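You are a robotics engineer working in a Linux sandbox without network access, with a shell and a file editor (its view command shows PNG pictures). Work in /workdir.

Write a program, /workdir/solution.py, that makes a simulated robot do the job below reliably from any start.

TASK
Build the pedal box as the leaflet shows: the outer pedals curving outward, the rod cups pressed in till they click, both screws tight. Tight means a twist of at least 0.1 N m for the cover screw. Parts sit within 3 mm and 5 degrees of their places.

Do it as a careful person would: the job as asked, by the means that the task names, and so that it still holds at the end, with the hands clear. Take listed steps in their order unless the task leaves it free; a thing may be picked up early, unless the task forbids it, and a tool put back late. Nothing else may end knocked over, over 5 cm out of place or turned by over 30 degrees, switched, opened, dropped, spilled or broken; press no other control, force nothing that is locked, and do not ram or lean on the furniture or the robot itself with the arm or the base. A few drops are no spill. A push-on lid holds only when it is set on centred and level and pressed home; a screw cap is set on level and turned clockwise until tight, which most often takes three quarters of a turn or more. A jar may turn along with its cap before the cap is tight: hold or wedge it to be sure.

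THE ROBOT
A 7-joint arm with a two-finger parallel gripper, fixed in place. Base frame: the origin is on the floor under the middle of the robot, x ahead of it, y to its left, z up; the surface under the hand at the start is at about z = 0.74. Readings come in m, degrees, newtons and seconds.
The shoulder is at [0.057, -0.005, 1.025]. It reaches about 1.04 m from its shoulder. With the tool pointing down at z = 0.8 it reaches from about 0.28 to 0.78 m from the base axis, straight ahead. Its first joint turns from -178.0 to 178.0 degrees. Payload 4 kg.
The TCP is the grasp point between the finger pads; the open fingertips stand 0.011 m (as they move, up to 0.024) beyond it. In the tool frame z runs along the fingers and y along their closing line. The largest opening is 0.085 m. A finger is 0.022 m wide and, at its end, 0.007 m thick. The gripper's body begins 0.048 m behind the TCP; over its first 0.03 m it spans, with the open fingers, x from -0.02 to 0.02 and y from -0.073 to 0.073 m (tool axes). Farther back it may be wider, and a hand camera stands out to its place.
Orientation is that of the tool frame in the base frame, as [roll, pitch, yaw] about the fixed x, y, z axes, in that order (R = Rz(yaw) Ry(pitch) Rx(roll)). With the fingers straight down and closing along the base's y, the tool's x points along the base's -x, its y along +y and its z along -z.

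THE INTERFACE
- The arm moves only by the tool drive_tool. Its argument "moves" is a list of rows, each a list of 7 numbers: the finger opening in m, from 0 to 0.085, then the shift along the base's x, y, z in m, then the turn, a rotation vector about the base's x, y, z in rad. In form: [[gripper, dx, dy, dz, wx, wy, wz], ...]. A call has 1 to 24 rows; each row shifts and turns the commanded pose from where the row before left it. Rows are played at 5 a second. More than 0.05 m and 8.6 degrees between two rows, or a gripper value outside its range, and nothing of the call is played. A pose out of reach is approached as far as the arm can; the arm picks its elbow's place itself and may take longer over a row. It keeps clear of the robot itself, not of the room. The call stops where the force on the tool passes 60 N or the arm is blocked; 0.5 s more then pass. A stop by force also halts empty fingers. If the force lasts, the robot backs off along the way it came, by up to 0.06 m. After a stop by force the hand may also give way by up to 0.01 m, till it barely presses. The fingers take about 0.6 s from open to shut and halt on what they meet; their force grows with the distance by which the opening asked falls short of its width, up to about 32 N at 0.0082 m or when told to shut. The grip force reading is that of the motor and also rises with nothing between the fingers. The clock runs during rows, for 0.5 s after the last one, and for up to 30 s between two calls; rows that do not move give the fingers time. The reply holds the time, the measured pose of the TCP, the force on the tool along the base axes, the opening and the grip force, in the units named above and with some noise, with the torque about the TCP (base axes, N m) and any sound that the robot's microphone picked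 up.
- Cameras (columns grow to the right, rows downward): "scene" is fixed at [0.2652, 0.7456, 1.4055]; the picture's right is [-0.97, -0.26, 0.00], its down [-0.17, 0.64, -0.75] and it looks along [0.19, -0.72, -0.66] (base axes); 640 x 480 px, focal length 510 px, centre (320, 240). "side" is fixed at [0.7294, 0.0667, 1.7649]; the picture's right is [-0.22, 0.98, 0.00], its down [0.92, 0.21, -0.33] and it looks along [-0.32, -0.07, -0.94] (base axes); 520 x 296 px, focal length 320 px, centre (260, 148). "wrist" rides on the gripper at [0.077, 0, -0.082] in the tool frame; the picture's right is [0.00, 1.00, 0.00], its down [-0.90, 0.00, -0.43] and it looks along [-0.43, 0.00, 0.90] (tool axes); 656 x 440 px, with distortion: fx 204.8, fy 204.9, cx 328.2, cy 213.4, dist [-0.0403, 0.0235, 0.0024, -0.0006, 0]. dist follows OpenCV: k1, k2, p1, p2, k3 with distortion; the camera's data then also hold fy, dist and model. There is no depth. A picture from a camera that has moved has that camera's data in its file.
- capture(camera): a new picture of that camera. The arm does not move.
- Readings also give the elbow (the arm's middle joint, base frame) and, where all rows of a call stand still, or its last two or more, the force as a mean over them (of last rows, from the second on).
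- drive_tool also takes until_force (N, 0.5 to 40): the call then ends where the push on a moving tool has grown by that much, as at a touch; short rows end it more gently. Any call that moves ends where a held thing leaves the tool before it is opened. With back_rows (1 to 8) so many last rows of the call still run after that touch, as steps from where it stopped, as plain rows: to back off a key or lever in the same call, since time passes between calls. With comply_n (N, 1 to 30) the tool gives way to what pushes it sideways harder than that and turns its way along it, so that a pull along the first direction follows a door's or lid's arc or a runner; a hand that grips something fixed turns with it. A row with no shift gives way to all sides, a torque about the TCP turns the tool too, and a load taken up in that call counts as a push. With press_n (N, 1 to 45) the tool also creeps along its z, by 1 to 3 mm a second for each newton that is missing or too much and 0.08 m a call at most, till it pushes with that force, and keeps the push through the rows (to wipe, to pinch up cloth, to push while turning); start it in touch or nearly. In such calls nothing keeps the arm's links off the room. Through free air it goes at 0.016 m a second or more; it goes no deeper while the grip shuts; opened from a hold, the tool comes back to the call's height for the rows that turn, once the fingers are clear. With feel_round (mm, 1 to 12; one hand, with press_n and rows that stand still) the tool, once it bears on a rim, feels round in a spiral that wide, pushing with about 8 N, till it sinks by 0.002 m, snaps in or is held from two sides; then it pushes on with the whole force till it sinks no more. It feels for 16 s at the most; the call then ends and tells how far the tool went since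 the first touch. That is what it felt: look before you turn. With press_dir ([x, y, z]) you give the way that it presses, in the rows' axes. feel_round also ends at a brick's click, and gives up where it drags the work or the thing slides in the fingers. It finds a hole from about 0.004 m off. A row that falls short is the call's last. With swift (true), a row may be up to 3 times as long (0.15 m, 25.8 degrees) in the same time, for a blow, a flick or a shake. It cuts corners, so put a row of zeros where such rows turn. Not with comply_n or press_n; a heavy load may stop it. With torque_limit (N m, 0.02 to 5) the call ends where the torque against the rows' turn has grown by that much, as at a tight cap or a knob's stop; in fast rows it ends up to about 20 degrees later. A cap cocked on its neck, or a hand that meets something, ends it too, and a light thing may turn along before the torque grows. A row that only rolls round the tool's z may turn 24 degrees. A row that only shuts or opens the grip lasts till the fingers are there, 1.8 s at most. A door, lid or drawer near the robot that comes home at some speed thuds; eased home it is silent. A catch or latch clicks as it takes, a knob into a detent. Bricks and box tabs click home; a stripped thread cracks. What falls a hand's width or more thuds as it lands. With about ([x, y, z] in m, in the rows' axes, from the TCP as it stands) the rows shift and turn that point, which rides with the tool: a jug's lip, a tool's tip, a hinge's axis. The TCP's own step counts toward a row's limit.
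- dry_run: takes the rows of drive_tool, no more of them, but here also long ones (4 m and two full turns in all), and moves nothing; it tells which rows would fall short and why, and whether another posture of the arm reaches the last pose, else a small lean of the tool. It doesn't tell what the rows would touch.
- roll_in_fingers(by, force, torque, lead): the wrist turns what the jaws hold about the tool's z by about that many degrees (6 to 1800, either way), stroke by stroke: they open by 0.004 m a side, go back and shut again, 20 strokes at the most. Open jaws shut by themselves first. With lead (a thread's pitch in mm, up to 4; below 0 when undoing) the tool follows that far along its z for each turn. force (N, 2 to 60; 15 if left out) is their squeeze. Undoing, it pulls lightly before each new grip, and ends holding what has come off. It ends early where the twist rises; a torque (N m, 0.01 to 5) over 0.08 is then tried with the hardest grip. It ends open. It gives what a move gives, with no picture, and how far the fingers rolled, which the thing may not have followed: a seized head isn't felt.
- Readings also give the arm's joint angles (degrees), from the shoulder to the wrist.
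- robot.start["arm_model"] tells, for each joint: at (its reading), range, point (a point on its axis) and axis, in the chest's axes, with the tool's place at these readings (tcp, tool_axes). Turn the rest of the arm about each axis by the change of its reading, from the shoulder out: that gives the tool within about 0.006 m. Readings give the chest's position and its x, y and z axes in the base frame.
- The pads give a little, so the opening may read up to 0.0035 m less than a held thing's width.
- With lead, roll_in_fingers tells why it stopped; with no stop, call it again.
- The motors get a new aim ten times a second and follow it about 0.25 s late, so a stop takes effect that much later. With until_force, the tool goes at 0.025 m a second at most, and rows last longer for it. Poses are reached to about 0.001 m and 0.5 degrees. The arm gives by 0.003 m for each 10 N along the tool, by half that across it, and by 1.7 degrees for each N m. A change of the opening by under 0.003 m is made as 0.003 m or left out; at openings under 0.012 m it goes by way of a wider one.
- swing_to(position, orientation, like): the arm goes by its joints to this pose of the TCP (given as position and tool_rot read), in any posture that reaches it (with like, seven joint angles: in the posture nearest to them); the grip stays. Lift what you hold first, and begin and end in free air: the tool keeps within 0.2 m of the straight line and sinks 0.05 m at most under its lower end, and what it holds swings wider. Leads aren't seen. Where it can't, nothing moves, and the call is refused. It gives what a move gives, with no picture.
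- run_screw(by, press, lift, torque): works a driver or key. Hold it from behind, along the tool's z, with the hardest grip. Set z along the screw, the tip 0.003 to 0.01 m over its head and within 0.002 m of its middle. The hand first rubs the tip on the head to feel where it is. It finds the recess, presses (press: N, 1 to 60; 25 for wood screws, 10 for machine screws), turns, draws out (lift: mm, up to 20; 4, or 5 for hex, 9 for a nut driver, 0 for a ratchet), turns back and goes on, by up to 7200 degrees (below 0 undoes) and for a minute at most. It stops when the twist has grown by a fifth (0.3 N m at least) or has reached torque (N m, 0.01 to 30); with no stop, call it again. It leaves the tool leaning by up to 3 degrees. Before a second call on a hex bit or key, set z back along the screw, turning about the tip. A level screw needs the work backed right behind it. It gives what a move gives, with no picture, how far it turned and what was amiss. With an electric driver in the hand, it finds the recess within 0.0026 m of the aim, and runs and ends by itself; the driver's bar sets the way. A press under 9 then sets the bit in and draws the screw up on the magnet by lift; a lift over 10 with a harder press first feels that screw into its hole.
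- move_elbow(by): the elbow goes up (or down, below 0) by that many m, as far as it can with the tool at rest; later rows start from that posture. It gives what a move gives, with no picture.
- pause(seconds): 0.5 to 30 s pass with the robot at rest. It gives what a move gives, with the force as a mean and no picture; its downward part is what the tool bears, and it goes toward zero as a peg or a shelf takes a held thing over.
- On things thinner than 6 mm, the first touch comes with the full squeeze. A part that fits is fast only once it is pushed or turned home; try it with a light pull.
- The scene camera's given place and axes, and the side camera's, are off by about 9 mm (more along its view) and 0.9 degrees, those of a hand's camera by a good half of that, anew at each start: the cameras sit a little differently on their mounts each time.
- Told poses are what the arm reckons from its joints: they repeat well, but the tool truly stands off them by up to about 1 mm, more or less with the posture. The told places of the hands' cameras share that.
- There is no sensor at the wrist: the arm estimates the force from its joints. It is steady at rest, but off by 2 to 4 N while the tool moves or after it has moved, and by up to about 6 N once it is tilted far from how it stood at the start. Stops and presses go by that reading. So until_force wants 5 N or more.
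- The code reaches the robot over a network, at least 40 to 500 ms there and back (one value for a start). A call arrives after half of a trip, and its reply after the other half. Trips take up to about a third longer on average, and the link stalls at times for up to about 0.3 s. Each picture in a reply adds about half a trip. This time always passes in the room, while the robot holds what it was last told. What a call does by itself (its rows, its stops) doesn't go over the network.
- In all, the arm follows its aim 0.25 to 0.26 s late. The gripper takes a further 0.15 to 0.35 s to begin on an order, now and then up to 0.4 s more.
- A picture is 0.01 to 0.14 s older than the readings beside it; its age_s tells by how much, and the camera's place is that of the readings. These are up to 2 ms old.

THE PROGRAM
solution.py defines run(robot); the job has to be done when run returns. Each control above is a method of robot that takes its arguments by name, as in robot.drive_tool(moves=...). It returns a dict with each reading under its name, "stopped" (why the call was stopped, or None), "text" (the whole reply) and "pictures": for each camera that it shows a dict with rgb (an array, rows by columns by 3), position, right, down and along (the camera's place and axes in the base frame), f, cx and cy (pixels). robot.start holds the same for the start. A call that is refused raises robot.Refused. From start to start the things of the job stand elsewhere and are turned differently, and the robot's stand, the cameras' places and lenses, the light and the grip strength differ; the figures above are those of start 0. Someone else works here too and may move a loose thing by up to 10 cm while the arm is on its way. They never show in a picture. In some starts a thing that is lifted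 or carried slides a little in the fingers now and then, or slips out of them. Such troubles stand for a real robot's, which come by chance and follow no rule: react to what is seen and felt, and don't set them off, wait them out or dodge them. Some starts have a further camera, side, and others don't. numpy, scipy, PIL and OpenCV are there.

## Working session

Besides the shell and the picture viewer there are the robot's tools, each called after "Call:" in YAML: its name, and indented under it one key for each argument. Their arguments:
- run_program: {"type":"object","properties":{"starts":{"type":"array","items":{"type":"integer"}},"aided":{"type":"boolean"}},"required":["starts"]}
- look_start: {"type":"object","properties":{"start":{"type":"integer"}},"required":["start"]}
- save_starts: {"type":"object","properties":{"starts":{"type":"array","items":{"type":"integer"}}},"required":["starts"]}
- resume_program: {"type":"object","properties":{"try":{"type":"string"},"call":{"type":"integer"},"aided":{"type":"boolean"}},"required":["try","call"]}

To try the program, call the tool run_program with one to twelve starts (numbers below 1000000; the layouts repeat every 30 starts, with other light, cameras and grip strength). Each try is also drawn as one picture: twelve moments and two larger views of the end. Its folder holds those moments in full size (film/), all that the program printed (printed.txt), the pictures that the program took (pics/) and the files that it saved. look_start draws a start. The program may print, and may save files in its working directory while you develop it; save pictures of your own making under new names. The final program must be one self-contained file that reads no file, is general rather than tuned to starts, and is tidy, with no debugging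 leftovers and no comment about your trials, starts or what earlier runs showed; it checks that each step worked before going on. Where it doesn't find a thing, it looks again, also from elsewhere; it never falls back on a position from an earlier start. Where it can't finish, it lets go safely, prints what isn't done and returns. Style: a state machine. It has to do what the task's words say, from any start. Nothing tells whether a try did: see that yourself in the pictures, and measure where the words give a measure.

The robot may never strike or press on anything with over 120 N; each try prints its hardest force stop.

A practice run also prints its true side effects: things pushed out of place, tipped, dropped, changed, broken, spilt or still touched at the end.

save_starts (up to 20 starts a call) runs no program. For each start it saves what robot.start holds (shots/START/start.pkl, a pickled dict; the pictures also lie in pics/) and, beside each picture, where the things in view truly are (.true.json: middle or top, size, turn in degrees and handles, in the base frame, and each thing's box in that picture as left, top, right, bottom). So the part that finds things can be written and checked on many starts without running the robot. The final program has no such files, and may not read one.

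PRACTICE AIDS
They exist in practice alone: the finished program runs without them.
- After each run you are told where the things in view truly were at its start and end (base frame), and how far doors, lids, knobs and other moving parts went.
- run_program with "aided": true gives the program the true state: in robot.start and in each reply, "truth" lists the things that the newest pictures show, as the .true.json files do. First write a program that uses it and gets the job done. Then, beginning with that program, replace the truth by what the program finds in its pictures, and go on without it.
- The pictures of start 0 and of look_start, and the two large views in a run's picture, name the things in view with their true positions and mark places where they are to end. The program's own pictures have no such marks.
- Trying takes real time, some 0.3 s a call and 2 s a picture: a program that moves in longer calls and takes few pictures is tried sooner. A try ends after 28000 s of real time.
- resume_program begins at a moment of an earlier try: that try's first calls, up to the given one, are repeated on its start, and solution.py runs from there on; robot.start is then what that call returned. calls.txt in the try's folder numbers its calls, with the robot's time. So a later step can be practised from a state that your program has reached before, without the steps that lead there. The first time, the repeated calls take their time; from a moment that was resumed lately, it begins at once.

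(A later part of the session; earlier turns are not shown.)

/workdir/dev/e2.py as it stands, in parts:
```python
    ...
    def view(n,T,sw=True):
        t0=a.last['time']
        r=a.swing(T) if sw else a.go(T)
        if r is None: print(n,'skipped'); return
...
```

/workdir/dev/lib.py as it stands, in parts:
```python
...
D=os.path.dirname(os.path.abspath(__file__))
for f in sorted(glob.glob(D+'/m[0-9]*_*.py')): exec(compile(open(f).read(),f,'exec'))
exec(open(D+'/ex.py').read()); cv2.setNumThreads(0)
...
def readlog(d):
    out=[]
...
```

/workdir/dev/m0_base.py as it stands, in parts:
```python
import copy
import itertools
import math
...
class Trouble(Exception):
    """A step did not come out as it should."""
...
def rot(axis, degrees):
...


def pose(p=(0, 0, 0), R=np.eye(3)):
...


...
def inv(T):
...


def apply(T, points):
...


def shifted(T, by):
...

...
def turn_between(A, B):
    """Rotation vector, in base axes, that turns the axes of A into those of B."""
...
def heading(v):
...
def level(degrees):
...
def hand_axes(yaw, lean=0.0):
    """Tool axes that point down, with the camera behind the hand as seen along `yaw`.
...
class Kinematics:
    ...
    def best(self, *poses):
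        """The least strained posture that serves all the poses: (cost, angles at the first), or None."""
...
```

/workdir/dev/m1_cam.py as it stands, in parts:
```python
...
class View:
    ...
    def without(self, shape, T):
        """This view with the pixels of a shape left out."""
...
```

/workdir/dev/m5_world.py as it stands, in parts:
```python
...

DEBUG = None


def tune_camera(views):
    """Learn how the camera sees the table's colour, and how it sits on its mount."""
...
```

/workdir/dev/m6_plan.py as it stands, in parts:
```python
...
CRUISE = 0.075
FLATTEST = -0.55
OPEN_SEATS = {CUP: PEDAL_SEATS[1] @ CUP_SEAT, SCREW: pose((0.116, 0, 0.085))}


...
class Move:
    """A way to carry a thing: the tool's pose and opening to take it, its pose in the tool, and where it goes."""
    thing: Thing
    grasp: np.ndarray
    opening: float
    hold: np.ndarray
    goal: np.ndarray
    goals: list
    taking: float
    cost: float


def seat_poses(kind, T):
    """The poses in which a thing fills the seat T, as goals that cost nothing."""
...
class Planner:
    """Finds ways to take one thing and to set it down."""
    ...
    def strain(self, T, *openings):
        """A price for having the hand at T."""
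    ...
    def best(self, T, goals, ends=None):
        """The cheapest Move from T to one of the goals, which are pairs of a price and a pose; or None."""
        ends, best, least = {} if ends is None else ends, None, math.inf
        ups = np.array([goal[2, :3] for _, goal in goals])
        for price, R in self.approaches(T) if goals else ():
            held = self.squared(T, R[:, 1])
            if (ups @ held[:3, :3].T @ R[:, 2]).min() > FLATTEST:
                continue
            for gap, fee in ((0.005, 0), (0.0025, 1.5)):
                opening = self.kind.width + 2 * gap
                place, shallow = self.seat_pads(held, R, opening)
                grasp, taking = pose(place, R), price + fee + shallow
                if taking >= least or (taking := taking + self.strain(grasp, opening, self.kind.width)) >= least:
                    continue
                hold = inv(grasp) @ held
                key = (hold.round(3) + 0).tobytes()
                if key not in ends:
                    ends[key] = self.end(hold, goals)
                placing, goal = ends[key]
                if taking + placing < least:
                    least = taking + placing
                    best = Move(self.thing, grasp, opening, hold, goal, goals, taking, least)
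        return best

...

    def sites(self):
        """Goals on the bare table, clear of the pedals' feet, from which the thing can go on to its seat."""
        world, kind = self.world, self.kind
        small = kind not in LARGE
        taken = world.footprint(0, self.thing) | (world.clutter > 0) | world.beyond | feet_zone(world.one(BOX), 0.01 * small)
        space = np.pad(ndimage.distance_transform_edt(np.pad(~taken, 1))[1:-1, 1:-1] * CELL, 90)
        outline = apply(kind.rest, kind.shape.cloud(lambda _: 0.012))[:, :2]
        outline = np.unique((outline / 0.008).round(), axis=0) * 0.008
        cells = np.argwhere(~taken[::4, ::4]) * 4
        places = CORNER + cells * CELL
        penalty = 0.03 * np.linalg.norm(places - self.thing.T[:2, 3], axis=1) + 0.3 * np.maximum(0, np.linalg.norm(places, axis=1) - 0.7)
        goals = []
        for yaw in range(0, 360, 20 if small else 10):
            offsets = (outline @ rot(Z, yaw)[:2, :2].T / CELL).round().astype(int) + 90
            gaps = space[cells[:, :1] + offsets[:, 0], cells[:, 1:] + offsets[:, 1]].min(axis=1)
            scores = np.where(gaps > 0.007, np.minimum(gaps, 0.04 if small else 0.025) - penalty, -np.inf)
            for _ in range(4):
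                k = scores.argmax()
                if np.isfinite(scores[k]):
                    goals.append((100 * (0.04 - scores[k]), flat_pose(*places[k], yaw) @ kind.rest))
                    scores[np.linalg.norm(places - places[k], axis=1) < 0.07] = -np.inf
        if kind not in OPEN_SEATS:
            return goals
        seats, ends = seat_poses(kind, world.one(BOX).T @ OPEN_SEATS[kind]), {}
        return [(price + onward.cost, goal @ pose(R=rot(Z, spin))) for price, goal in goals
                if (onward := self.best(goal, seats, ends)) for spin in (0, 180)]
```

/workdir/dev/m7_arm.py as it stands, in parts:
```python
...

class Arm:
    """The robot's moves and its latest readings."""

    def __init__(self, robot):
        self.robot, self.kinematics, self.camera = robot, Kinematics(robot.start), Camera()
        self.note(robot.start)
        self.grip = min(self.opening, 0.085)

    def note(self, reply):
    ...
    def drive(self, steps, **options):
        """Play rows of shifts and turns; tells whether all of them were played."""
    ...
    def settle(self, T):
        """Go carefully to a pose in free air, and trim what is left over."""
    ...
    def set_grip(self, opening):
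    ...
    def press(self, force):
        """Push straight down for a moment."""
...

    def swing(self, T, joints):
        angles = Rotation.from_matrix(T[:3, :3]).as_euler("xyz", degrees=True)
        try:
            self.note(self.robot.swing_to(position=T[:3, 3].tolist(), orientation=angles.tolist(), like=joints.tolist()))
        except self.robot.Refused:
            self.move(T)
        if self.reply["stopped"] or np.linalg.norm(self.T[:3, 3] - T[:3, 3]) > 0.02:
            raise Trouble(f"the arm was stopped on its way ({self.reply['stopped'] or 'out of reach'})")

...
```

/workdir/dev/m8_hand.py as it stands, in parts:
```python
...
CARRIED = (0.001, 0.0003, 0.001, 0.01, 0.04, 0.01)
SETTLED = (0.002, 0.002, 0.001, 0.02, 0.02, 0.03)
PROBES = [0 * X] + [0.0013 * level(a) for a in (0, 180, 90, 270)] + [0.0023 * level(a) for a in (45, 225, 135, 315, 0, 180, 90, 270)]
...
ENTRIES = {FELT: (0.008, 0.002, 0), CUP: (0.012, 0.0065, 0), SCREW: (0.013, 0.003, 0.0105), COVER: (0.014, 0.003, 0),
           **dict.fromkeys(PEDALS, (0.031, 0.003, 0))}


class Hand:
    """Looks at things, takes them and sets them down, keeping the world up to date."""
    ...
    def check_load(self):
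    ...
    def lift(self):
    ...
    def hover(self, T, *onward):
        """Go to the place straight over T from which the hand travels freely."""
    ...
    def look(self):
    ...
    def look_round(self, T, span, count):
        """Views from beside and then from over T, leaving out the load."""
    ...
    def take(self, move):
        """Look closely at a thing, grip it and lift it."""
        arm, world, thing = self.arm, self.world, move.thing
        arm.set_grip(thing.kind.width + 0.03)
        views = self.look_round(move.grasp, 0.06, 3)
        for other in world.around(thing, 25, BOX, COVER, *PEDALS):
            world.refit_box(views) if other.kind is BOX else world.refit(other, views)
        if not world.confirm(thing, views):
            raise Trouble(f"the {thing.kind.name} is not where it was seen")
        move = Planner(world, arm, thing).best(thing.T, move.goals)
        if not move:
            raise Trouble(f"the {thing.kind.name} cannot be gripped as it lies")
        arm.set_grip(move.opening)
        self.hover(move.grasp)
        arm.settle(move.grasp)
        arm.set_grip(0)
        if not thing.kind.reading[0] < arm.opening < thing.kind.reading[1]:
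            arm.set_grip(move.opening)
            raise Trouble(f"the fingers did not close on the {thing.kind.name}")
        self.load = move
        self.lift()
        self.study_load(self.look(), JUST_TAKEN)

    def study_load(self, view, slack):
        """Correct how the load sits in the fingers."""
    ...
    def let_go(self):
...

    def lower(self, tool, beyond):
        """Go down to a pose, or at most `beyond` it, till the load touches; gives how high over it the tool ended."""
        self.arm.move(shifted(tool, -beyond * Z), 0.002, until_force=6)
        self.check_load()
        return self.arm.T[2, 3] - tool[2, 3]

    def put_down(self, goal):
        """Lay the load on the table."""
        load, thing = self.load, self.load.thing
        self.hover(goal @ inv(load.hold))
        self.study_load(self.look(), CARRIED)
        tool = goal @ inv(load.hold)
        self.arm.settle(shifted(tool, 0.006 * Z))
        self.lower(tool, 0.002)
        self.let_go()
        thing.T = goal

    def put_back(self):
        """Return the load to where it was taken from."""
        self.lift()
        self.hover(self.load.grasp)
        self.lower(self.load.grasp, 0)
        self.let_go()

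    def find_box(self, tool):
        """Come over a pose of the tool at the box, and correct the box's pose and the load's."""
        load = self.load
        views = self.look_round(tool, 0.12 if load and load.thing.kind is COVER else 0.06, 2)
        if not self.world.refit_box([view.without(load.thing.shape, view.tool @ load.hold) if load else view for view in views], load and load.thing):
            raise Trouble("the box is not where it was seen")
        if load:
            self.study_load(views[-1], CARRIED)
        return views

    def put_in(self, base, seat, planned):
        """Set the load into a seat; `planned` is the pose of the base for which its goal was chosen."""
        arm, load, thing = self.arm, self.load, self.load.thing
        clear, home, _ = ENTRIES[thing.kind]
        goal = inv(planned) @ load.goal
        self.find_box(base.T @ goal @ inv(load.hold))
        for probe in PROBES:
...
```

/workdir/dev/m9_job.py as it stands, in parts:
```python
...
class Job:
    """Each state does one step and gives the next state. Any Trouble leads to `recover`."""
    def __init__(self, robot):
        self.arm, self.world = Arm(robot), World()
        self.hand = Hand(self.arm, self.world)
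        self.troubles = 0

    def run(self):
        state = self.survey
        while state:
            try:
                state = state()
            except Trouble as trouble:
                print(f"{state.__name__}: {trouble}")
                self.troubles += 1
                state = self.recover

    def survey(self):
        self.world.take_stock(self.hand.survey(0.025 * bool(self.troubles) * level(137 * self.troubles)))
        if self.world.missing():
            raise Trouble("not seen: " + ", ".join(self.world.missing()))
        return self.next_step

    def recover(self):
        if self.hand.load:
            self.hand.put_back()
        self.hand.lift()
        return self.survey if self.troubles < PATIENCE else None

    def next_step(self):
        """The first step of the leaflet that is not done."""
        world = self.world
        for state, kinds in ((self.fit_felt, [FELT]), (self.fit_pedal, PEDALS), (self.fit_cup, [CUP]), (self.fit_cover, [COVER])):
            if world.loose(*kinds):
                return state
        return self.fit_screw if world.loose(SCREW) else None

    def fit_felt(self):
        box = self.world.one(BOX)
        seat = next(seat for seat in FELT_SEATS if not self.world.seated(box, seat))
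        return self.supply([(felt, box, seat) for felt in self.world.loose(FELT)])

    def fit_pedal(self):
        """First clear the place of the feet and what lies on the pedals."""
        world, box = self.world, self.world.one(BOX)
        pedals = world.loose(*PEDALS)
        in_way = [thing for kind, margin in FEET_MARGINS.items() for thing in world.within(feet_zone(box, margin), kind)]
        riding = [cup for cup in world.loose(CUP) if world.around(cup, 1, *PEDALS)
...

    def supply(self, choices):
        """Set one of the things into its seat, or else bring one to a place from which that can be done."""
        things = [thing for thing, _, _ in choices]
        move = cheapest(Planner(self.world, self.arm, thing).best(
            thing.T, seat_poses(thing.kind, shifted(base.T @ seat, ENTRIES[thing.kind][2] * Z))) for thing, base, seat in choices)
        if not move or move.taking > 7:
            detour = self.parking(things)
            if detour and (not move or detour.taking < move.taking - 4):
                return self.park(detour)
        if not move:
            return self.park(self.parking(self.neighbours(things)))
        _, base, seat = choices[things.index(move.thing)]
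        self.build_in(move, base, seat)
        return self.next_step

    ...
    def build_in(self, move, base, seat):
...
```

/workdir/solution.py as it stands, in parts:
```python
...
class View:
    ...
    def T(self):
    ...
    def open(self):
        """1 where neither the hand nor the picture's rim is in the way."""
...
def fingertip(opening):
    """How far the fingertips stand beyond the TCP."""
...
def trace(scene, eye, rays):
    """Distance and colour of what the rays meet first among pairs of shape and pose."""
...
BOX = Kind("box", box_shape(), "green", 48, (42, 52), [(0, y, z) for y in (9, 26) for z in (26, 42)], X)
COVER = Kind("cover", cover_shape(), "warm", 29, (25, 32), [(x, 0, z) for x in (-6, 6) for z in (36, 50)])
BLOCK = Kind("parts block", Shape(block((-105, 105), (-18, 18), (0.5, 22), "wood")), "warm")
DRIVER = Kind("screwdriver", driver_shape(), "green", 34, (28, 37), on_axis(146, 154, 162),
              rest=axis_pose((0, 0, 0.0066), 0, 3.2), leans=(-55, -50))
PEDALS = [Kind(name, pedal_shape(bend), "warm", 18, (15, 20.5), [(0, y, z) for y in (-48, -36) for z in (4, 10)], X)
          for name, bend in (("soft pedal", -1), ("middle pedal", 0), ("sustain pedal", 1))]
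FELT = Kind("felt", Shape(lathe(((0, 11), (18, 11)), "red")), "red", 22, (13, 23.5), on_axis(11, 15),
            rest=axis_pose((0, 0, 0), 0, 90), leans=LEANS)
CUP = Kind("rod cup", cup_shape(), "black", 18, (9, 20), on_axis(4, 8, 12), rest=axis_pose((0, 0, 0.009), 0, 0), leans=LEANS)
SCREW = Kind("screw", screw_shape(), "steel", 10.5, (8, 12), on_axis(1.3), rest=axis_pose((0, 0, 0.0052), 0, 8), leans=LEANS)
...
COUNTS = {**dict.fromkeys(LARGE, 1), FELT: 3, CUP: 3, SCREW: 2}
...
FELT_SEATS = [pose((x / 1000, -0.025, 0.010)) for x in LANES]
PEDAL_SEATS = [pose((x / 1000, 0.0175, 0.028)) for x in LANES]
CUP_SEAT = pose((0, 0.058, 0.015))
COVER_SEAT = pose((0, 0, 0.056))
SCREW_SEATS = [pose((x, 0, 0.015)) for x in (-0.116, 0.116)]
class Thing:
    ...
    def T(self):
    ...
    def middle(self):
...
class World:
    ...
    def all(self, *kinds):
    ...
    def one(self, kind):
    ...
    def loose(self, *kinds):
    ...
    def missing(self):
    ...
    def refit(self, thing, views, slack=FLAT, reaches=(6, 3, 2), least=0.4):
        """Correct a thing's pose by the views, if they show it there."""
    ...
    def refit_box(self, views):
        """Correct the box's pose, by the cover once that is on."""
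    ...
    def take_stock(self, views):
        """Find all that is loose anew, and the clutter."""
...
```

```bash
cd /workdir/runs; cat 018_*/printed.txt; tail -3 011_*/printed.txt | cut -c1-100; grep -o "stopped.*" 011_*/printed.txt | head; cd ../dev; python - <<'E'
from lib import *
L=readlog('021_start10')
print(L[1][2].keys()); print(L[1][2]['text']); print(L[4][2].keys()); print(L[4][2]['truth'][0])
E
```

```text
STOP stopped in row 15: the force on the tool changed by as much as was asked; the commanded pose now lies on the row's line, as far along as the tool got
146 [-29.0] -0.05 | 151 [-23.0] -0.09 | 158 [-17.0] 0.17 | 164 [-11.0] 0.08 | 170 [-5.0] -0.08 | 176 [1.0] 0.01 | -178 [7.0] -0.02 | -172 [13.0] -0.14 | -166 [19.0] -0.03 | -160 [25.0] -0.03 | -154 [31.0] 0.14 | -148 [37.0] -0.04 | -142 [43.0] -0.22 | -136 [49.0] -0.2 | -130 [55.0] -0.05 | -124 [61.0] 0.01 | -118 [67.0] 0.02 | -112 [73.0] 0.06 | -106 [79.0] -0.01 | -102 [81.0] -0.05 | -102 [81.0] -0.04 | -102 [81.0] -0.04 | 
-108 [75.0] -0.09 | -114 [69.0] -0.17 | -119 [63.0] -0.09 | -126 [57.0] -0.09 | -132 [51.0] -0.18 | -138 [45.0] -0.07 | -144 [39.0] -0.1 | -150 [33.0] 0.08 | -156 [27.0] 0.01 | -162 [21.0] -0.14 | -168 [15.0] -0.03 | -174 [9.0] -0.14 | -180 [3.0] -0.01 | 174 [-3.0] -0.16 | 168 [-8.0] -0.23 | 162 [-9.0] -0.07 | 156 [-14.0] 0.07 | 151 [-20.0] 0.22 | 144 [-26.0] 0.07 | 139 [-32.0] 0.18 | 133 [-38.0] 0.15 | 127 [-44.0] 0.36 | 19.125925064086914 the twist at the wrist rose to the torque asked for
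[('pedal box cover', [0.514, 0.129, 0.824], -90.0, 0), ('cover screw', [0.513, 0.245, 0.803], -30.0,
[('pedal box', [0.534, 0.129, 0.772], -90.0, 0), ('pedal box cover', [0.514, 0.129, 0.824], -90.0, 0
stopped: the twist at the wrist rose to the torque asked for']
dict_keys(['stopped', 'text', 'time', 'position', 'tool_rot', 'ft_force', 'torque', 'gripper_width', 'finger_force', 'joint angles', 'elbow', 'chest position', 'chest axes', 'truth', 'pictures'])
time: 3.2
position: [0.4358, 0.113, 1.2185]
tool_rot: [168.2, 29.5, 126.8]
ft_force: [0.4, -2.4, 3.1]
torque: [0.51, 0.01, 0.1]
gripper_width: 0.0853
finger_force: 0.1
joint angles: [83.3, -2.7, 42.0, 85.3, 31.6, 86.2, 89.6]
elbow: [0.0649, -0.0161, 1.445]
chest position: [-0.0001, 0.0, 1.0247]
chest axes: [[1.0, 0.0, 0.0], [0.0, 1.0, 0.0], [0.0, 0.0, 1.0]]
dict_keys(['stopped', 'text', 'taken', 'truth', 'pictures'])
{'name': 'pedal box', 'centre': [0.471, 0.106, 0.772], 'size': [0.26, 0.144, 0.065], 'yaw': 172.0, 'tilt': 0, 'foot_top_z': [0.74, 0.805]}
```

```bash
cd /workdir/dev; python - <<'E'
import re
s=open('m8_hand.py').read()
i=s.index('    def lower(self, tool, beyond):')
s=s[:i]+'''    def lower(self, tool, beyond):
        """Go down to a pose, or at most `beyond` it, till two touches agree; gives how high over it the tool ended."""
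        heights = [math.inf]
        while len(heights) < 6:
            free = self.arm.move(shifted(tool, -beyond * Z), 0.002, until_force=6)
            self.check_load()
            heights.append(self.arm.T[2, 3] - tool[2, 3])
            if free or heights[-1] < 0.001 or heights[-2] - heights[-1] < 0.0007:
                break
        return heights[-1]

    def put_down(self, goal):
        """Lay the load on the table."""
        load = self.load
        self.hover(goal @ inv(load.hold))
        self.study_load(self.look(), CARRIED)
        tool = goal @ inv(load.hold)
        self.arm.settle(shifted(tool, 0.006 * Z))
        self.lower(tool, 0.002)
        self.let_go()
        load.thing.T = goal

    def put_back(self):
        """Return the load to where it was taken from."""
        self.lift()
        self.put_down(self.load.origin)

    def find_box(self, tool):
        """Come over a pose of the tool at the box, and correct the box's pose and the load's."""
        load = self.load
        views = self.look_round(tool, 0.12 if load and load.thing.kind is COVER else 0.06, 2)
        if load:
            self.study_load(views[-1], CARRIED)
            views = [view.without(load.thing.shape, view.tool @ load.hold) for view in views]
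        if not self.world.refit_box(views, load and load.thing):
            raise Trouble("the box is not where it was seen")
        return views

    def put_in(self, base, seat, planned):
        """Set the load into a seat; `planned` is the pose of the base for which its goal was chosen."""
        arm, load, thing = self.arm, self.load, self.load.thing
        clear, home, _ = ENTRIES[thing.kind]
        goal = inv(planned) @ load.goal
        views = self.find_box(base.T @ goal @ inv(load.hold))
        if base.kind in PEDALS:
            self.world.refit(base, views, SETTLED, without=[thing])
        for probe in PROBES:
            tool = shifted(base.T @ goal @ inv(load.hold), base.T[:3, :3] @ probe)
            arm.move(shifted(arm.T, max(0, tool[2, 3] + clear - arm.T[2, 3]) * Z))
            arm.settle(shifted(tool, clear * Z))
            if self.lower(tool, 0.003 * (thing.kind is not SCREW)) < home and (thing.kind is not CUP or self.click()):
                break
        else:
            raise Trouble(f"the {thing.kind.name} does not go into its seat")
        self.let_go()
        thing.build_in(base, seat, base.T @ pose(seat[:3, 3] + STANDING * (thing.kind is SCREW) * Z, goal[:3, :3]))
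        self.check_seat(thing)

    def click(self):
        """Press the load down, a little harder each time, till it is heard to snap in."""
        for force in (18, 22, 26):
            self.arm.press(force)
            if "snap" in self.arm.reply["text"]:
                return True
        return False

    def check_seat(self, thing):
        """Look at a part that was built in; if it is not in its seat, it counts as loose again."""
        self.arm.set_grip(0.06)
        meant = thing.own
        for count in (1, 3):
            views = self.look_round(self.arm.T, 0.06, count)
            if count > 1:
                self.world.refit_box(views, thing)
            if self.world.refit(thing, views, SETTLED, 0.3) and np.linalg.norm(thing.own[:3, 3] - meant[:3, 3]) < 0.003:
                return
            thing.own = meant
        thing.build_in(None, None, thing.T)
        raise Trouble(f"the {thing.kind.name} does not sit in its seat")

    def run_down(self, screw):
        """Roll a standing screw in between the fingertips, till it is finger-tight."""
        arm = self.arm

        def station():
            place = apply(screw.base.T, screw.seat[:3, 3])
            return pose(place + fingertip(0.02) * Z, hand_axes(heading(place) + 180))

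        arm.set_grip(0.02)
        self.find_box(station())
        arm.settle(shifted(station(), 0.012 * Z))
        cover = self.lower(station(), 0.003)
        if abs(cover) > 0.0025:
            raise Trouble("the fingertips do not come down on the cover beside the screw")
        for _ in range(4):
            arm.settle(shifted(station(), (cover + 0.0012) * Z))
            stopped = arm.roll(720)
            arm.set_grip(0.02)
            if stopped:
                break
        screw.own, screw.run_down = screw.seat, True
        self.lift()

    def tighten(self, screw):
        """Turn a screw with the driver, stroke by stroke, till the twist rises."""
        arm, load = self.arm, self.load
        for probe in [PROBES[0], *PROBES]:
            def recess():
                return pose(apply(screw.base.T, screw.seat[:3, 3] + probe + RECESS * Z), rot(Z, yaw)) @ inv(load.hold)

            yaw = Planner(self.world, arm, load.thing).stroke(apply(screw.T, RECESS * Z), load.hold)
            self.find_box(recess())
            arm.settle(shifted(recess(), 0.008 * Z))
            self.lower(recess(), 0.003)
            screw.tight = arm.twist(-STROKE, (arm.T @ load.hold)[:3, 3])
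            self.draw_out()
            if screw.tight:
                return
        raise Trouble("a screw does not come tight")

    def draw_out(self):
        """Take the twist off the driver and lift it out of the screw."""
        arm, tip = self.arm, pose((self.arm.T @ self.load.hold)[:3, 3])
        for _ in range(4):
            arm.move(tip @ pose(R=rot(Z, 3)) @ inv(tip) @ arm.T)
            if arm.move(shifted(arm.T, 0.012 * Z), 0.002, until_force=8):
                break
        self.lift()
'''
s=s.replace('''           **dict.fromkeys(PEDALS, (0.031, 0.003, 0))}
''','''           **dict.fromkeys(PEDALS, (0.031, 0.003, 0))}
STANDING = 0.005
RECESS = 0.0025
''')
s=s.replace('''        move = Planner(world, arm, thing).best(thing.T, move.goals)
''','''        move = Planner(world, arm, thing).best(thing.T, move.goals)
''')
open('m8_hand.py','w').write(s)

s=open('m7_arm.py').read()
s=s.replace('''    def swing(self, T, joints):''','''    def roll(self, degrees):
        """Roll what stands between the fingers clockwise; tells whether that ended early."""
        self.note(self.robot.roll_in_fingers(by=degrees, force=15, torque=0.12, lead=0.3))
        return bool(self.reply["stopped"])

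    def twist(self, degrees, tip):
        """Press down and turn about the upright through a point; tells whether the twist rose to TIGHT."""
        self.press(12)
        self.drive([[0, 0, 0, 0, 0, math.radians(degrees) / 24]] * 24, about=(tip - self.T[:3, 3]).tolist(),
                   press_n=12, press_dir=[0, 0, -1], torque_limit=TIGHT)
        return "torque" in (self.reply["stopped"] or "")

    def swing(self, T, joints):''').replace('''class Arm:''','''TIGHT = 0.35


class Arm:''')
open('m7_arm.py','w').write(s)

s=open('m6_plan.py').read()
s=s.replace('FLATTEST = -0.55\n','FLATTEST = -0.55\nSTROKE = 135\n')
s=s.replace('''    thing: Thing
    grasp''','''    thing: Thing
    origin: np.ndarray
    grasp''').replace('Move(self.thing, grasp,','Move(self.thing, T, grasp,')
s=s.replace('''    def sites(self):''','''    def stroke(self, tip, hold):
        """The heading of the upright driver from which the arm turns it clockwise by STROKE most easily."""
        yaws = np.arange(0, -360, -15)
        tools = [pose(tip, rot(Z, yaw)) @ inv(hold) for yaw in yaws]
        prices = np.array([self.strain(tool, self.kind.width) for tool in tools])
        joints = np.array([self.arm.kinematics.best(tool)[1] if np.isfinite(price) else np.zeros(7) for tool, price in zip(tools, prices)])
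        prices = np.minimum(prices, 50) + 50 * (np.abs(joints - np.roll(joints, -1, axis=0)).max(axis=1) > 90)
        return yaws[np.argmin(sum(np.roll(prices, -k) * (1 - k / 20) for k in range(STROKE // 15 + 1)))]

    def sites(self):''')
open('m6_plan.py','w').write(s)

s=open('m9_job.py').read()
i=s.index('    def run(self):'); j=s.index('    def fit_felt(self):')
s=s[:i]+'''    def run(self):
        state = self.survey
        while state:
            try:
                state = state()
            except (Trouble, self.arm.robot.Refused) as trouble:
                print(f"{state.__name__}: {trouble}")
                self.troubles += 1
                state = self.recover if self.troubles < PATIENCE else self.give_up

    def steps(self):
        """The states for the steps that are not done, in the leaflet's order, each with what it leaves to do."""
        world, screws = self.world, [screw for screw in self.world.all(SCREW) if screw.base]

        def open_seats(*kinds):
            return sum(COUNTS[kind] for kind in kinds) - len(world.all(*kinds)) + len(world.loose(*kinds))

        steps = [(self.fit_felt, open_seats(FELT), "felts to fit"), (self.fit_pedal, open_seats(*PEDALS), "pedals to fit"),
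                 (self.fit_cup, open_seats(CUP), "rod cups to press in"), (self.fit_cover, open_seats(COVER), "cover to put on"),
                 (self.run_down, sum(not screw.run_down for screw in screws), "screws to run down"),
                 (self.fit_screw, open_seats(SCREW), "screws to set in"),
                 (self.tighten, sum(not screw.tight for screw in screws), "screws to tighten")]
        return [(state, f"{count} {words}") for state, count, words in steps if count]

    def next_step(self):
        steps = self.steps()
        return steps[0][0] if steps else self.finish

    def survey(self):
        """Find everything; where something is missing, look once more from other places before going on."""
        for _ in range(2):
            self.world.take_stock(self.hand.survey(0.025 * bool(self.surveys) * level(137 * self.surveys)))
            self.surveys += 1
            if not self.world.missing():
                break
        return self.next_step

    def recover(self):
        if self.hand.load:
            self.hand.put_back()
        self.hand.lift()
        return self.survey

    def give_up(self):
        """Set down what is held, or at least let go of it, and tell what is left to do."""
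        for action in (self.hand.put_back, self.hand.let_go):
            with contextlib.suppress(Trouble, self.arm.robot.Refused):
                if self.hand.load:
                    action()
        with contextlib.suppress(Trouble, self.arm.robot.Refused):
            self.hand.lift()
        print("Not done: " + ", ".join(words for _, words in self.steps()))

    def finish(self):
        if self.hand.load:
            self.hand.put_back()
        print("The pedal box is built.")

'''+s[j:]
s=s.replace("self.troubles = 0","self.troubles = self.surveys = 0")
s=s.replace('''    def supply(self, choices):''','''    def run_down(self):
        self.hand.run_down(next(screw for screw in self.world.all(SCREW) if screw.base and not screw.run_down))
        return self.next_step

    def tighten(self):
        screw = next(screw for screw in self.world.all(SCREW) if not screw.tight)
        if not self.hand.load:
            driver = self.world.one(DRIVER)
            move = Planner(self.world, self.arm, driver).best(driver.T, seat_poses(DRIVER, screw.T))
            if not move:
                raise Trouble("no way to grip the screwdriver was found")
            self.hand.take(move)
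        self.hand.tighten(screw)
        return self.next_step

    def supply(self, choices):''')
s=s.replace('''        things = [thing for thing, _, _ in choices]
''','''        things = [thing for thing, _, _ in choices]
        if not things:
            raise Trouble("not seen: " + ", ".join(self.world.missing()))
''')
open('m9_job.py','w').write(s)
s=open('m0_base.py').read().replace('import copy\n','import contextlib\nimport copy\n'); open('m0_base.py','w').write(s)
E
cat > wrap.py <<'E'


# ================================================================ development wrapper
import pickle, time, sys, traceback, base64, zlib
np.set_printoptions(precision=4, suppress=True, linewidth=200)
KN = {k.name: k for k in COUNTS}
KD = {'parts block': BLOCK, 'pedal box': BOX, 'pedal box cover': COVER, 'felt buffer': FELT, 'sustain pedal': PEDALS[2], 'soft pedal': PEDALS[0],
      'sostenuto pedal': PEDALS[1], 'cross screwdriver': DRIVER, 'rod cup': CUP, 'cover screw': SCREW}
SEATS = FELT_SEATS + PEDAL_SEATS + [CUP_SEAT, COVER_SEAT] + SCREW_SEATS
TC = {BOX: (0, .02, .032), COVER: (0, 0, .028), PEDALS[0]: (-.0055, -.05, .0075), PEDALS[1]: (0, -.05, .007), PEDALS[2]: (.0055, -.05, .0075),
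      FELT: (0, 0, .009), CUP: (0, 0, .0035), SCREW: (0, 0, -.0078), DRIVER: (0, 0, .102), BLOCK: (0, 0, .011)}


class Proxy:
    def __init__(s, robot, n=0):
        s.r, s.start, s.Refused, s.n, s.truth, s.t = robot, robot.start, robot.Refused, n, None, 0
        s.f = open('log.pkl', 'wb'); pickle.dump(('start', {'n': n}, robot.start), s.f)

    def __getattr__(s, name):
        def call(**kw):
            s.n += 1
            try:
                r = getattr(s.r, name)(**kw)
            except s.Refused as e:
                pickle.dump((name, kw, str(e)), s.f); s.f.flush(); say(f'refused {name}: {str(e)[:80]}')
                raise
            pickle.dump((name, kw, r), s.f); s.f.flush()
            if name == 'capture': s.truth = r.get('truth')
            s.t = r.get('time', s.t)
            for l in r['text'].split('\n'):
                if l.startswith('heard') or 'out of reach' in l: say('   ' + l[:100])
            if r['stopped'] and 'changed by as much' not in r['stopped']: say('   stop: ' + r['stopped'][:110])
            return r
        return call


def say(txt):
    with open('trace.txt', 'a') as f: print(f'[{P.n} {P.t:.0f}s] {txt}', file=f)


def mm(v): return np.round(np.asarray(v) * 1000, 1).tolist()
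def yl(T): return f'({round(heading(T[:3,1])-90)%360},{round(math.degrees(math.asin(-T[2,0])))},{round(math.degrees(math.asin(T[2,1])))})'
def err(th):
    ts = [t for t in P.truth or () if KD.get(t['name']) is th.kind]
    if not ts: return ''
    c = apply(th.T, TC[th.kind]); t = min(ts, key=lambda t: np.linalg.norm(c - t['centre']))
    return f"err{np.round((c - t['centre']) * 1000).astype(int).tolist()} tilt{t['tilt']}"


class Pk(pickle.Pickler):
    def persistent_id(s, o):
        if isinstance(o, Kind): return ('k', o.name)
        if isinstance(o, Shape): return ('s', next(k.name for k in COUNTS if k.shape is o))
        if isinstance(o, Proxy): return ('p', 0)
        if isinstance(o, type) and o.__name__ in globals() and globals()[o.__name__] is o and o.__module__ == Job.__module__: return ('c', o.__name__)
        if isinstance(o, np.ndarray):
            for i, x in enumerate(SEATS):
                if x is o: return ('t', i)
class Up(pickle.Unpickler):
    def persistent_load(s, p):
        return {'k': lambda: KN[p[1]], 's': lambda: KN[p[1]].shape, 'p': lambda: P, 't': lambda: SEATS[p[1]], 'c': lambda: globals()[p[1]]}[p[0]]()


def after(cls, name, f, before=None):
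    old = getattr(cls, name)
    def new(s, *a, **k):
        b = before(s, *a, **k) if before else None
        r = old(s, *a, **k); f(s, r, b, *a, **k); return r
    new.__name__ = name; setattr(cls, name, new)


def checkpoint(job, name):
    import io
    b = io.BytesIO(); Pk(b).dump((job, name))
    with open('check.pkl', 'ab') as f: pickle.dump((P.n, name, zlib.compress(b.getvalue())), f)


def instrument():
    global fit
    N = lambda *a, **k: None
    old_fit, last = fit, [None]
    def fit(*a, **k):
        r = old_fit(*a, **k); last[0] = r[1] and round(r[1], 2); return r
    for n in ('survey', 'recover', 'next_step', 'give_up'): after(Job, n, N, lambda s, n=n: (checkpoint(s, n), n != 'next_step' and say('== ' + n)))
    after(World, 'take_stock', lambda s, r, b, *a: say(f'stock missing {s.missing()} cpu {time.process_time():.0f}'))
    after(World, 'confirm', lambda s, r, b, th, v: say(f'  confirm {r} moved{mm(th.middle - b)} up{th.T[2,2]:.2f} {err(th)}'), lambda s, th, v: th.middle)
    after(World, 'refit_box', lambda s, r, b, *a: say(f'  box {r} {last[0]} moved{mm(s.one(BOX).middle - b)[:2]} {err(s.one(BOX))}'), lambda s, *a: s.one(BOX).middle)
    after(Hand, 'take', lambda s, r, b, m: say(f'  took {yl(s.load.grasp)} w{s.arm.opening*1000:.1f} c{s.load.taking:.0f}'),
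          lambda s, m: say(f'TAKE {m.thing.kind.name} at {m.thing.middle.round(3).tolist()} {yl(m.grasp)} c{m.taking:.0f}/{m.cost-m.taking:.0f}'))
    after(Hand, 'study_load', lambda s, r, b, *a: say(f'  load {last[0]} d{mm(apply(s.load.hold, s.load.thing.shape.middle) - apply(b, s.load.thing.shape.middle))} '
          f'r{np.degrees(turn_between(b, s.load.hold)).round(1).tolist()} {err(s.load.thing)}'), lambda s, *a: s.load.hold)
    after(Hand, 'lower', lambda s, r, b, *a: say(f'  lower {r*1000:.1f} {yl(s.arm.T)} F{s.arm.reply["ft_force"]}'))
    after(Hand, 'put_down', N, lambda s, g: say(f' down at {g[:3,3].round(3).tolist()}'))
    after(Hand, 'check_seat', lambda s, r, b, th: say(f'  seat {last[0]} d{mm(th.own[:3,3] - b[:3,3])} {err(th)}'), lambda s, th: th.own)
    after(Arm, 'roll', lambda s, r, b, *a: say(f'  roll {s.reply.get("fingers rolled")} z{s.T[2,3]:.4f} F{s.reply["ft_force"]}'))
    after(Arm, 'twist', lambda s, r, b, *a: say(f'  twist {r} {np.degrees(turn_between(b, s.T))[2]:.0f} dz{(s.T[2,3]-b[2,3])*1000:.1f} M{s.reply["torque"][2]} F{s.reply["ft_force"]}'), lambda s, *a: s.T)
    old_init = Trouble.__init__
    Trouble.__init__ = lambda s, m: (old_init(s, m), say('TROUBLE ' + m)) and None


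RESUME = None
MAX_TROUBLES = 3


def run(robot):
    global P, PATIENCE
    PATIENCE = MAX_TROUBLES
    P = Proxy(robot, RESUME[0] if RESUME else 0); instrument()
    try:
        if not RESUME: return Job(P).run()
        import io
        job, name = Up(io.BytesIO(zlib.decompress(base64.b64decode(RESUME[1])))).load()
        job.troubles = 0
        job.survey, first = (lambda: (job.__dict__.pop('survey'), getattr(job, name))[1]), None
        job.run()
    except Exception:
        traceback.print_exc(file=sys.stdout); say(traceback.format_exc())
    finally:
        say(f'END cpu {time.process_time():.0f}')
E
cat > mk.py <<'E'
"""mk.py [final | resume RUN CALL] [t=N]"""
import sys,glob,pickle,base64,os,re
D=os.path.dirname(os.path.abspath(__file__)); a=sys.argv[1:]
src=''.join(open(f).read() for f in sorted(glob.glob(D+'/m[0-9]*_*.py')))
if 'final' in a:
    src=re.sub(r'.*if DEBUG is not None.*\n','',src).replace('DEBUG = None\n\n\n','')
else:
    w=open(D+'/wrap.py').read()
    for x in a:
        if x.startswith('t='): w=w.replace('MAX_TROUBLES = 3','MAX_TROUBLES = '+x[2:])
    if 'resume' in a:
        d=glob.glob(f'{D}/../runs/{a[1]}')[-1]; cs=[]
        with open(d+'/check.pkl','rb') as f:
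            while True:
                try: cs.append(pickle.load(f))
                except EOFError: break
        n,name,b=[c for c in cs if c[0]<=int(a[2])][-1]; print(os.path.basename(d),'call',n,name)
        w=w.replace('RESUME = None',f'RESUME = ({n}, {base64.b64encode(b)!r})')
    src+=w
compile(src,'s','exec'); open(D+'/../solution.py','w').write(src)
E
python mk.py t=2; wc ../solution.py
```

```text
 1756 10252 85762 ../solution.py
```

Call:
run_program:
  starts: [1]
  aided: true

```text
start 1: the program ran to its end; ended at 537 s after 340 calls; force stops 0; side effects: none; picture: runs/023_start1/film.png
truly, at the start (base frame, m): pedal box middle [0.465, 0.126, 0.772], turned -88.0 degrees; felt buffer middle [0.599, 0.103, 0.749], turned 32.0 degrees; soft pedal middle [0.541, 0.426, 0.748], turned -90.0 degrees; felt buffer middle [0.726, -0.176, 0.749], turned -176.0 degrees; sostenuto pedal middle [0.541, 0.302, 0.747], turned -90.0 degrees; felt buffer middle [0.583, 0.223, 0.749], turned -160.0 degrees; sustain pedal middle [0.519, 0.361, 0.748], turned -90.0 degrees; pedal box cover middle [0.55, -0.079, 0.768], turned 1.0 degrees; rod cup middle [0.662, 0.029, 0.749], turned -53.0 degrees; rod cup middle [0.572, 0.488, 0.749], turned -149.0 degrees; rod cup middle [0.514, 0.31, 0.763], turned 159.0 degrees; cover screw middle [0.576, 0.171, 0.744], turned -170.0 degrees; cover screw middle [0.657, 0.078, 0.744], turned -41.0 degrees; red plug middle [0.52, -0.323, 0.747], turned 0.0 degrees; black plug middle [0.442, -0.311, 0.747], turned 0.0 degrees; yellow plug middle [0.559, -0.329, 0.747], turned 0.0 degrees
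truly, at the end (base frame, m): pedal box middle [0.465, 0.126, 0.772], turned -88.0 degrees; felt buffer middle [0.418, 0.195, 0.759], turned 5.0 degrees; soft pedal middle [0.541, 0.426, 0.748], turned -90.0 degrees; felt buffer middle [0.422, 0.054, 0.759], turned -99.0 degrees; sostenuto pedal middle [0.414, 0.125, 0.775], turned -89.0 degrees; felt buffer middle [0.42, 0.125, 0.759], turned 105.0 degrees; sustain pedal middle [0.518, 0.358, 0.748], turned -88.0 degrees; pedal box cover middle [0.55, -0.079, 0.768], turned 1.0 degrees; rod cup middle [0.662, 0.029, 0.749], turned -53.0 degrees; rod cup middle [0.572, 0.488, 0.749], turned -149.0 degrees; rod cup middle [0.615, 0.229, 0.749], turned 170.0 degrees; cover screw middle [0.576, 0.171, 0.744], turned -170.0 degrees; cover screw middle [0.657, 0.078, 0.744], turned -41.0 degrees; cross screwdriver middle [0.712, 0.355, 0.755], turned 90.0 degrees; hammer head middle [0.526, 0.589, 0.778], turned -180.0 degrees; hammer head middle [0.482, 0.589, 0.778], turned -180.0 degrees
fit_felt: the felt is not between the fingers
fit_pedal: the sustain pedal is not between the fingers
Not done: 2 pedals to fit, 3 rod cups to press in, 1 cover to put on, 2 screws to set in
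```

```bash
cd /workdir; cat runs/023_start1/trace.txt
```

```text
[0 0s] == survey
[56 81s] stock missing [] cpu 48
[56 81s] TAKE felt at [0.583, 0.224, 0.749] (195,0,0) c2/5
[68 129s]   box True 0.59 moved[-0.5, -0.5] err[0, 0, 0] tilt0
[68 129s]   confirm True moved[-0.3, -0.1, 0.0] up1.00 err[0, 1, 0] tilt0
[74 146s]    stop: stopped in row 7: the held thing left the tool; the commanded pose is now the measured one
[74 146s] TROUBLE the felt is not between the fingers
[74 146s] == recover
[75 147s] == survey
[133 226s]   box True 0.58 moved[0.6, 0.4] err[0, 1, 0] tilt0
[133 226s] stock missing [] cpu 71
[133 226s] TAKE felt at [0.599, 0.104, 0.749] (210,0,0) c1/14
[146 262s]   box True 0.54 moved[-0.8, 0.1] err[-1, 1, 0] tilt0
[146 262s]   confirm True moved[0.3, 0.1, 0.0] up1.00 err[0, 1, 0] tilt0
[155 276s]   load 0.44 d[-1.0, -0.0, -0.0] r[0.0, -0.1, -0.0] err[0, -1, 0] tilt1
[155 276s]   took (210,0,0) w18.4 c1
[161 283s]   load 0.41 d[0.8, 0.0, 1.1] r[-0.0, -0.2, -0.0] err[1, 0, -1] tilt1
[161 283s]   box True 0.47 moved[0.6, -0.2] err[0, 0, 0] tilt0
[166 290s]   lower -0.9 (182,-1,0) F[-4.1, 1.0, 2.4]
[172 297s]   seat 0.95 d[-0.4, 0.9, -0.0] err[1, 0, 0] tilt0
[172 297s] TAKE felt at [0.584, 0.225, 0.749] (195,0,0) c2/5
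[182 311s]   box True 0.58 moved[-0.6, -0.3] err[-1, 0, 0] tilt0
[182 311s]   confirm True moved[0.4, 0.1, 0.0] up1.00 err[0, 1, 0] tilt0
[192 331s]   load 0.48 d[-0.8, 0.0, -0.0] r[-0.0, -0.2, 0.0] err[0, -1, -1] tilt1
[192 331s]   took (285,0,0) w18.0 c1
[199 342s]   load 0.47 d[-0.1, -0.0, 0.3] r[0.0, -0.4, 0.0] err[0, 0, -1] tilt1
[199 342s]   box True 0.49 moved[0.4, 0.4] err[0, 1, 0] tilt0
[204 349s]   lower -0.5 (182,-1,0) F[-3.1, 1.6, 1.7]
[210 356s]   seat 0.86 d[-0.5, 1.3, -0.1] err[1, 1, 0] tilt0
[210 356s] TAKE felt at [0.726, -0.176, 0.749] (285,0,0) c1/14
[226 381s]   confirm True moved[-0.5, 0.5, 0.0] up1.00 err[0, 1, 0] tilt0
[235 395s]   load 0.5 d[-1.1, -0.0, -0.1] r[0.0, -0.3, -0.0] err[0, 0, 0] tilt1
[235 395s]   took (285,0,0) w18.4 c1
[242 405s]   load 0.5 d[-0.3, -0.0, -0.1] r[0.0, -0.2, 0.0] err[1, 0, 0] tilt1
[242 405s]   box True 0.58 moved[0.1, -0.5] err[0, 0, 0] tilt0
[247 412s]   lower 0.4 (2,0,0) F[-2.7, 1.0, 0.7]
[253 419s]   seat 1.0 d[0.3, -1.7, -0.4] err[-1, 0, 0] tilt0
[253 419s] TAKE rod cup at [0.514, 0.311, 0.763] (337,0,0) c1/4
[266 438s]   box True 0.6 moved[-0.1, -0.4] err[0, 0, 0] tilt0
[266 438s]   confirm True moved[0.3, -0.5, -0.5] up-0.03 err[0, 0, -1] tilt90
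[275 450s]   load 0.58 d[-0.0, -0.1, 0.2] r[0.0, 0.7, -0.0] err[1, -1, -2] tilt90
[275 450s]   took (337,0,0) w12.4 c1
[275 450s]  down at [0.616, 0.232, 0.749]
[279 456s]   load 0.59 d[0.0, 0.0, 0.2] r[0.0, 0.1, -0.0] err[-1, -1, -2] tilt88
[283 463s]   lower -1.8 (260,2,0) F[-1.4, 0.6, 1.7]
[285 466s] TAKE middle pedal at [0.542, 0.303, 0.747] (180,0,0) c0/5
[296 480s]   box True 0.47 moved[-0.3, 0.3] err[0, 0, 0] tilt0
[296 480s]   confirm True moved[1.7, 0.1, 0.0] up1.00 err[-1, 1, 0] tilt0
[305 493s]   load 0.75 d[0.7, -0.2, 0.0] r[-0.1, 0.2, -0.4] err[-1, 0, 0] tilt0
[305 493s]   took (180,0,0) w18.0 c0
[311 500s]   load 0.52 d[0.4, -0.0, 0.3] r[0.0, -0.7, 0.0] err[-1, 0, 0] tilt0
[311 500s]   box True 0.41 moved[0.1, 0.8] err[0, 1, 0] tilt0
[316 508s]   lower -0.2 (181,-1,0) F[-0.6, 0.5, -1.9]
[322 514s]   seat 0.75 d[0.6, 0.9, -0.2] err[-1, 0, 0] tilt0
[322 514s] TAKE sustain pedal at [0.522, 0.362, 0.747] (180,0,0) c0/5
[332 525s]   confirm True moved[-0.2, 0.2, 0.0] up1.00 err[-1, 0, -1] tilt0
[339 536s]    stop: stopped in row 6: the held thing left the tool; the commanded pose is now the measured one
[339 536s] TROUBLE the sustain pedal is not between the fingers
[339 536s] == give_up
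[340 537s] END cpu 102
```

View /workdir/runs/023_start1/film.png

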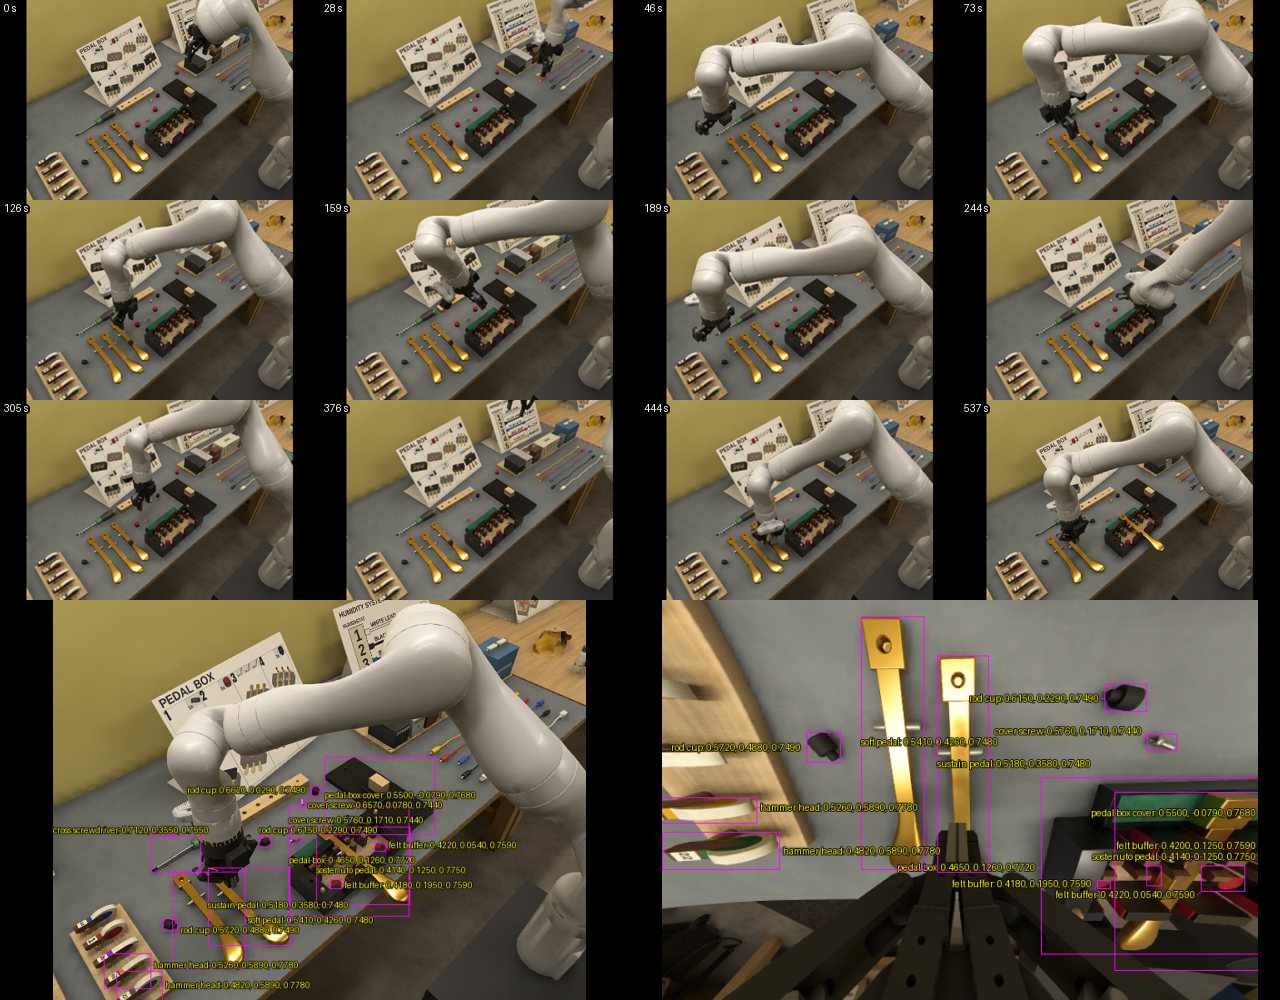

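```bash
cd /workdir/dev; python mk.py resume '023*' 322 t=5
```

```text
023_start1 call 322 next_step
```

Call:
resume_program:
  try: "023_start1"
  call: 322
  aided: true

```text
start 1: the program ran to its end; ended at 2200 s after 1005 calls; force stops 0; side effects: none; picture: runs/024_start1/film.png
truly, at the start (base frame, m): pedal box middle [0.465, 0.126, 0.772], turned -88.0 degrees; felt buffer middle [0.599, 0.103, 0.749], turned 32.0 degrees; soft pedal middle [0.541, 0.426, 0.748], turned -90.0 degrees; felt buffer middle [0.726, -0.176, 0.749], turned -176.0 degrees; sostenuto pedal middle [0.541, 0.302, 0.747], turned -90.0 degrees; felt buffer middle [0.583, 0.223, 0.749], turned -160.0 degrees; sustain pedal middle [0.519, 0.361, 0.748], turned -90.0 degrees; pedal box cover middle [0.55, -0.079, 0.768], turned 1.0 degrees; rod cup middle [0.662, 0.029, 0.749], turned -53.0 degrees; rod cup middle [0.572, 0.488, 0.749], turned -149.0 degrees; rod cup middle [0.514, 0.31, 0.763], turned 159.0 degrees; cover screw middle [0.576, 0.171, 0.744], turned -170.0 degrees; cover screw middle [0.657, 0.078, 0.744], turned -41.0 degrees; red plug middle [0.52, -0.323, 0.747], turned 0.0 degrees; black plug middle [0.442, -0.311, 0.747], turned 0.0 degrees; yellow plug middle [0.559, -0.329, 0.747], turned 0.0 degrees
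truly, at the end (base frame, m): pedal box middle [0.468, 0.126, 0.772], turned -89.0 degrees; felt buffer middle [0.423, 0.196, 0.759], turned 4.0 degrees; soft pedal middle [0.417, 0.202, 0.775], turned -90.0 degrees; felt buffer middle [0.424, 0.055, 0.759], turned -100.0 degrees; sostenuto pedal middle [0.417, 0.126, 0.775], turned -89.0 degrees; felt buffer middle [0.423, 0.126, 0.759], turned 103.0 degrees; sustain pedal middle [0.418, 0.05, 0.775], turned -90.0 degrees; pedal box cover middle [0.448, 0.126, 0.824], turned 91.0 degrees; rod cup middle [0.524, 0.197, 0.786], turned -35.0 degrees; rod cup middle [0.524, 0.127, 0.786], turned 69.0 degrees; rod cup middle [0.525, 0.056, 0.786], turned -35.0 degrees; cover screw middle [0.447, 0.242, 0.803], turned -84.0 degrees; cover screw middle [0.449, 0.01, 0.806], turned 133.0 degrees; parts block middle [0.708, 0.13, 0.751], turned -90.0 degrees; cross screwdriver middle [0.573, 0.288, 0.752], turned 151.0 degrees; leaflet middle [0.889, 0.068, 0.873], turned -79.0 degrees
fit_pedal: the sustain pedal is not between the fingers
fit_cup: the rod cup does not go into its seat
run_down: the hand was stopped short of its aim (out of reach)
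tighten: the screwdriver is not between the fingers
tighten: no way to grip the screwdriver was found
Not done: 2 screws to tighten
```

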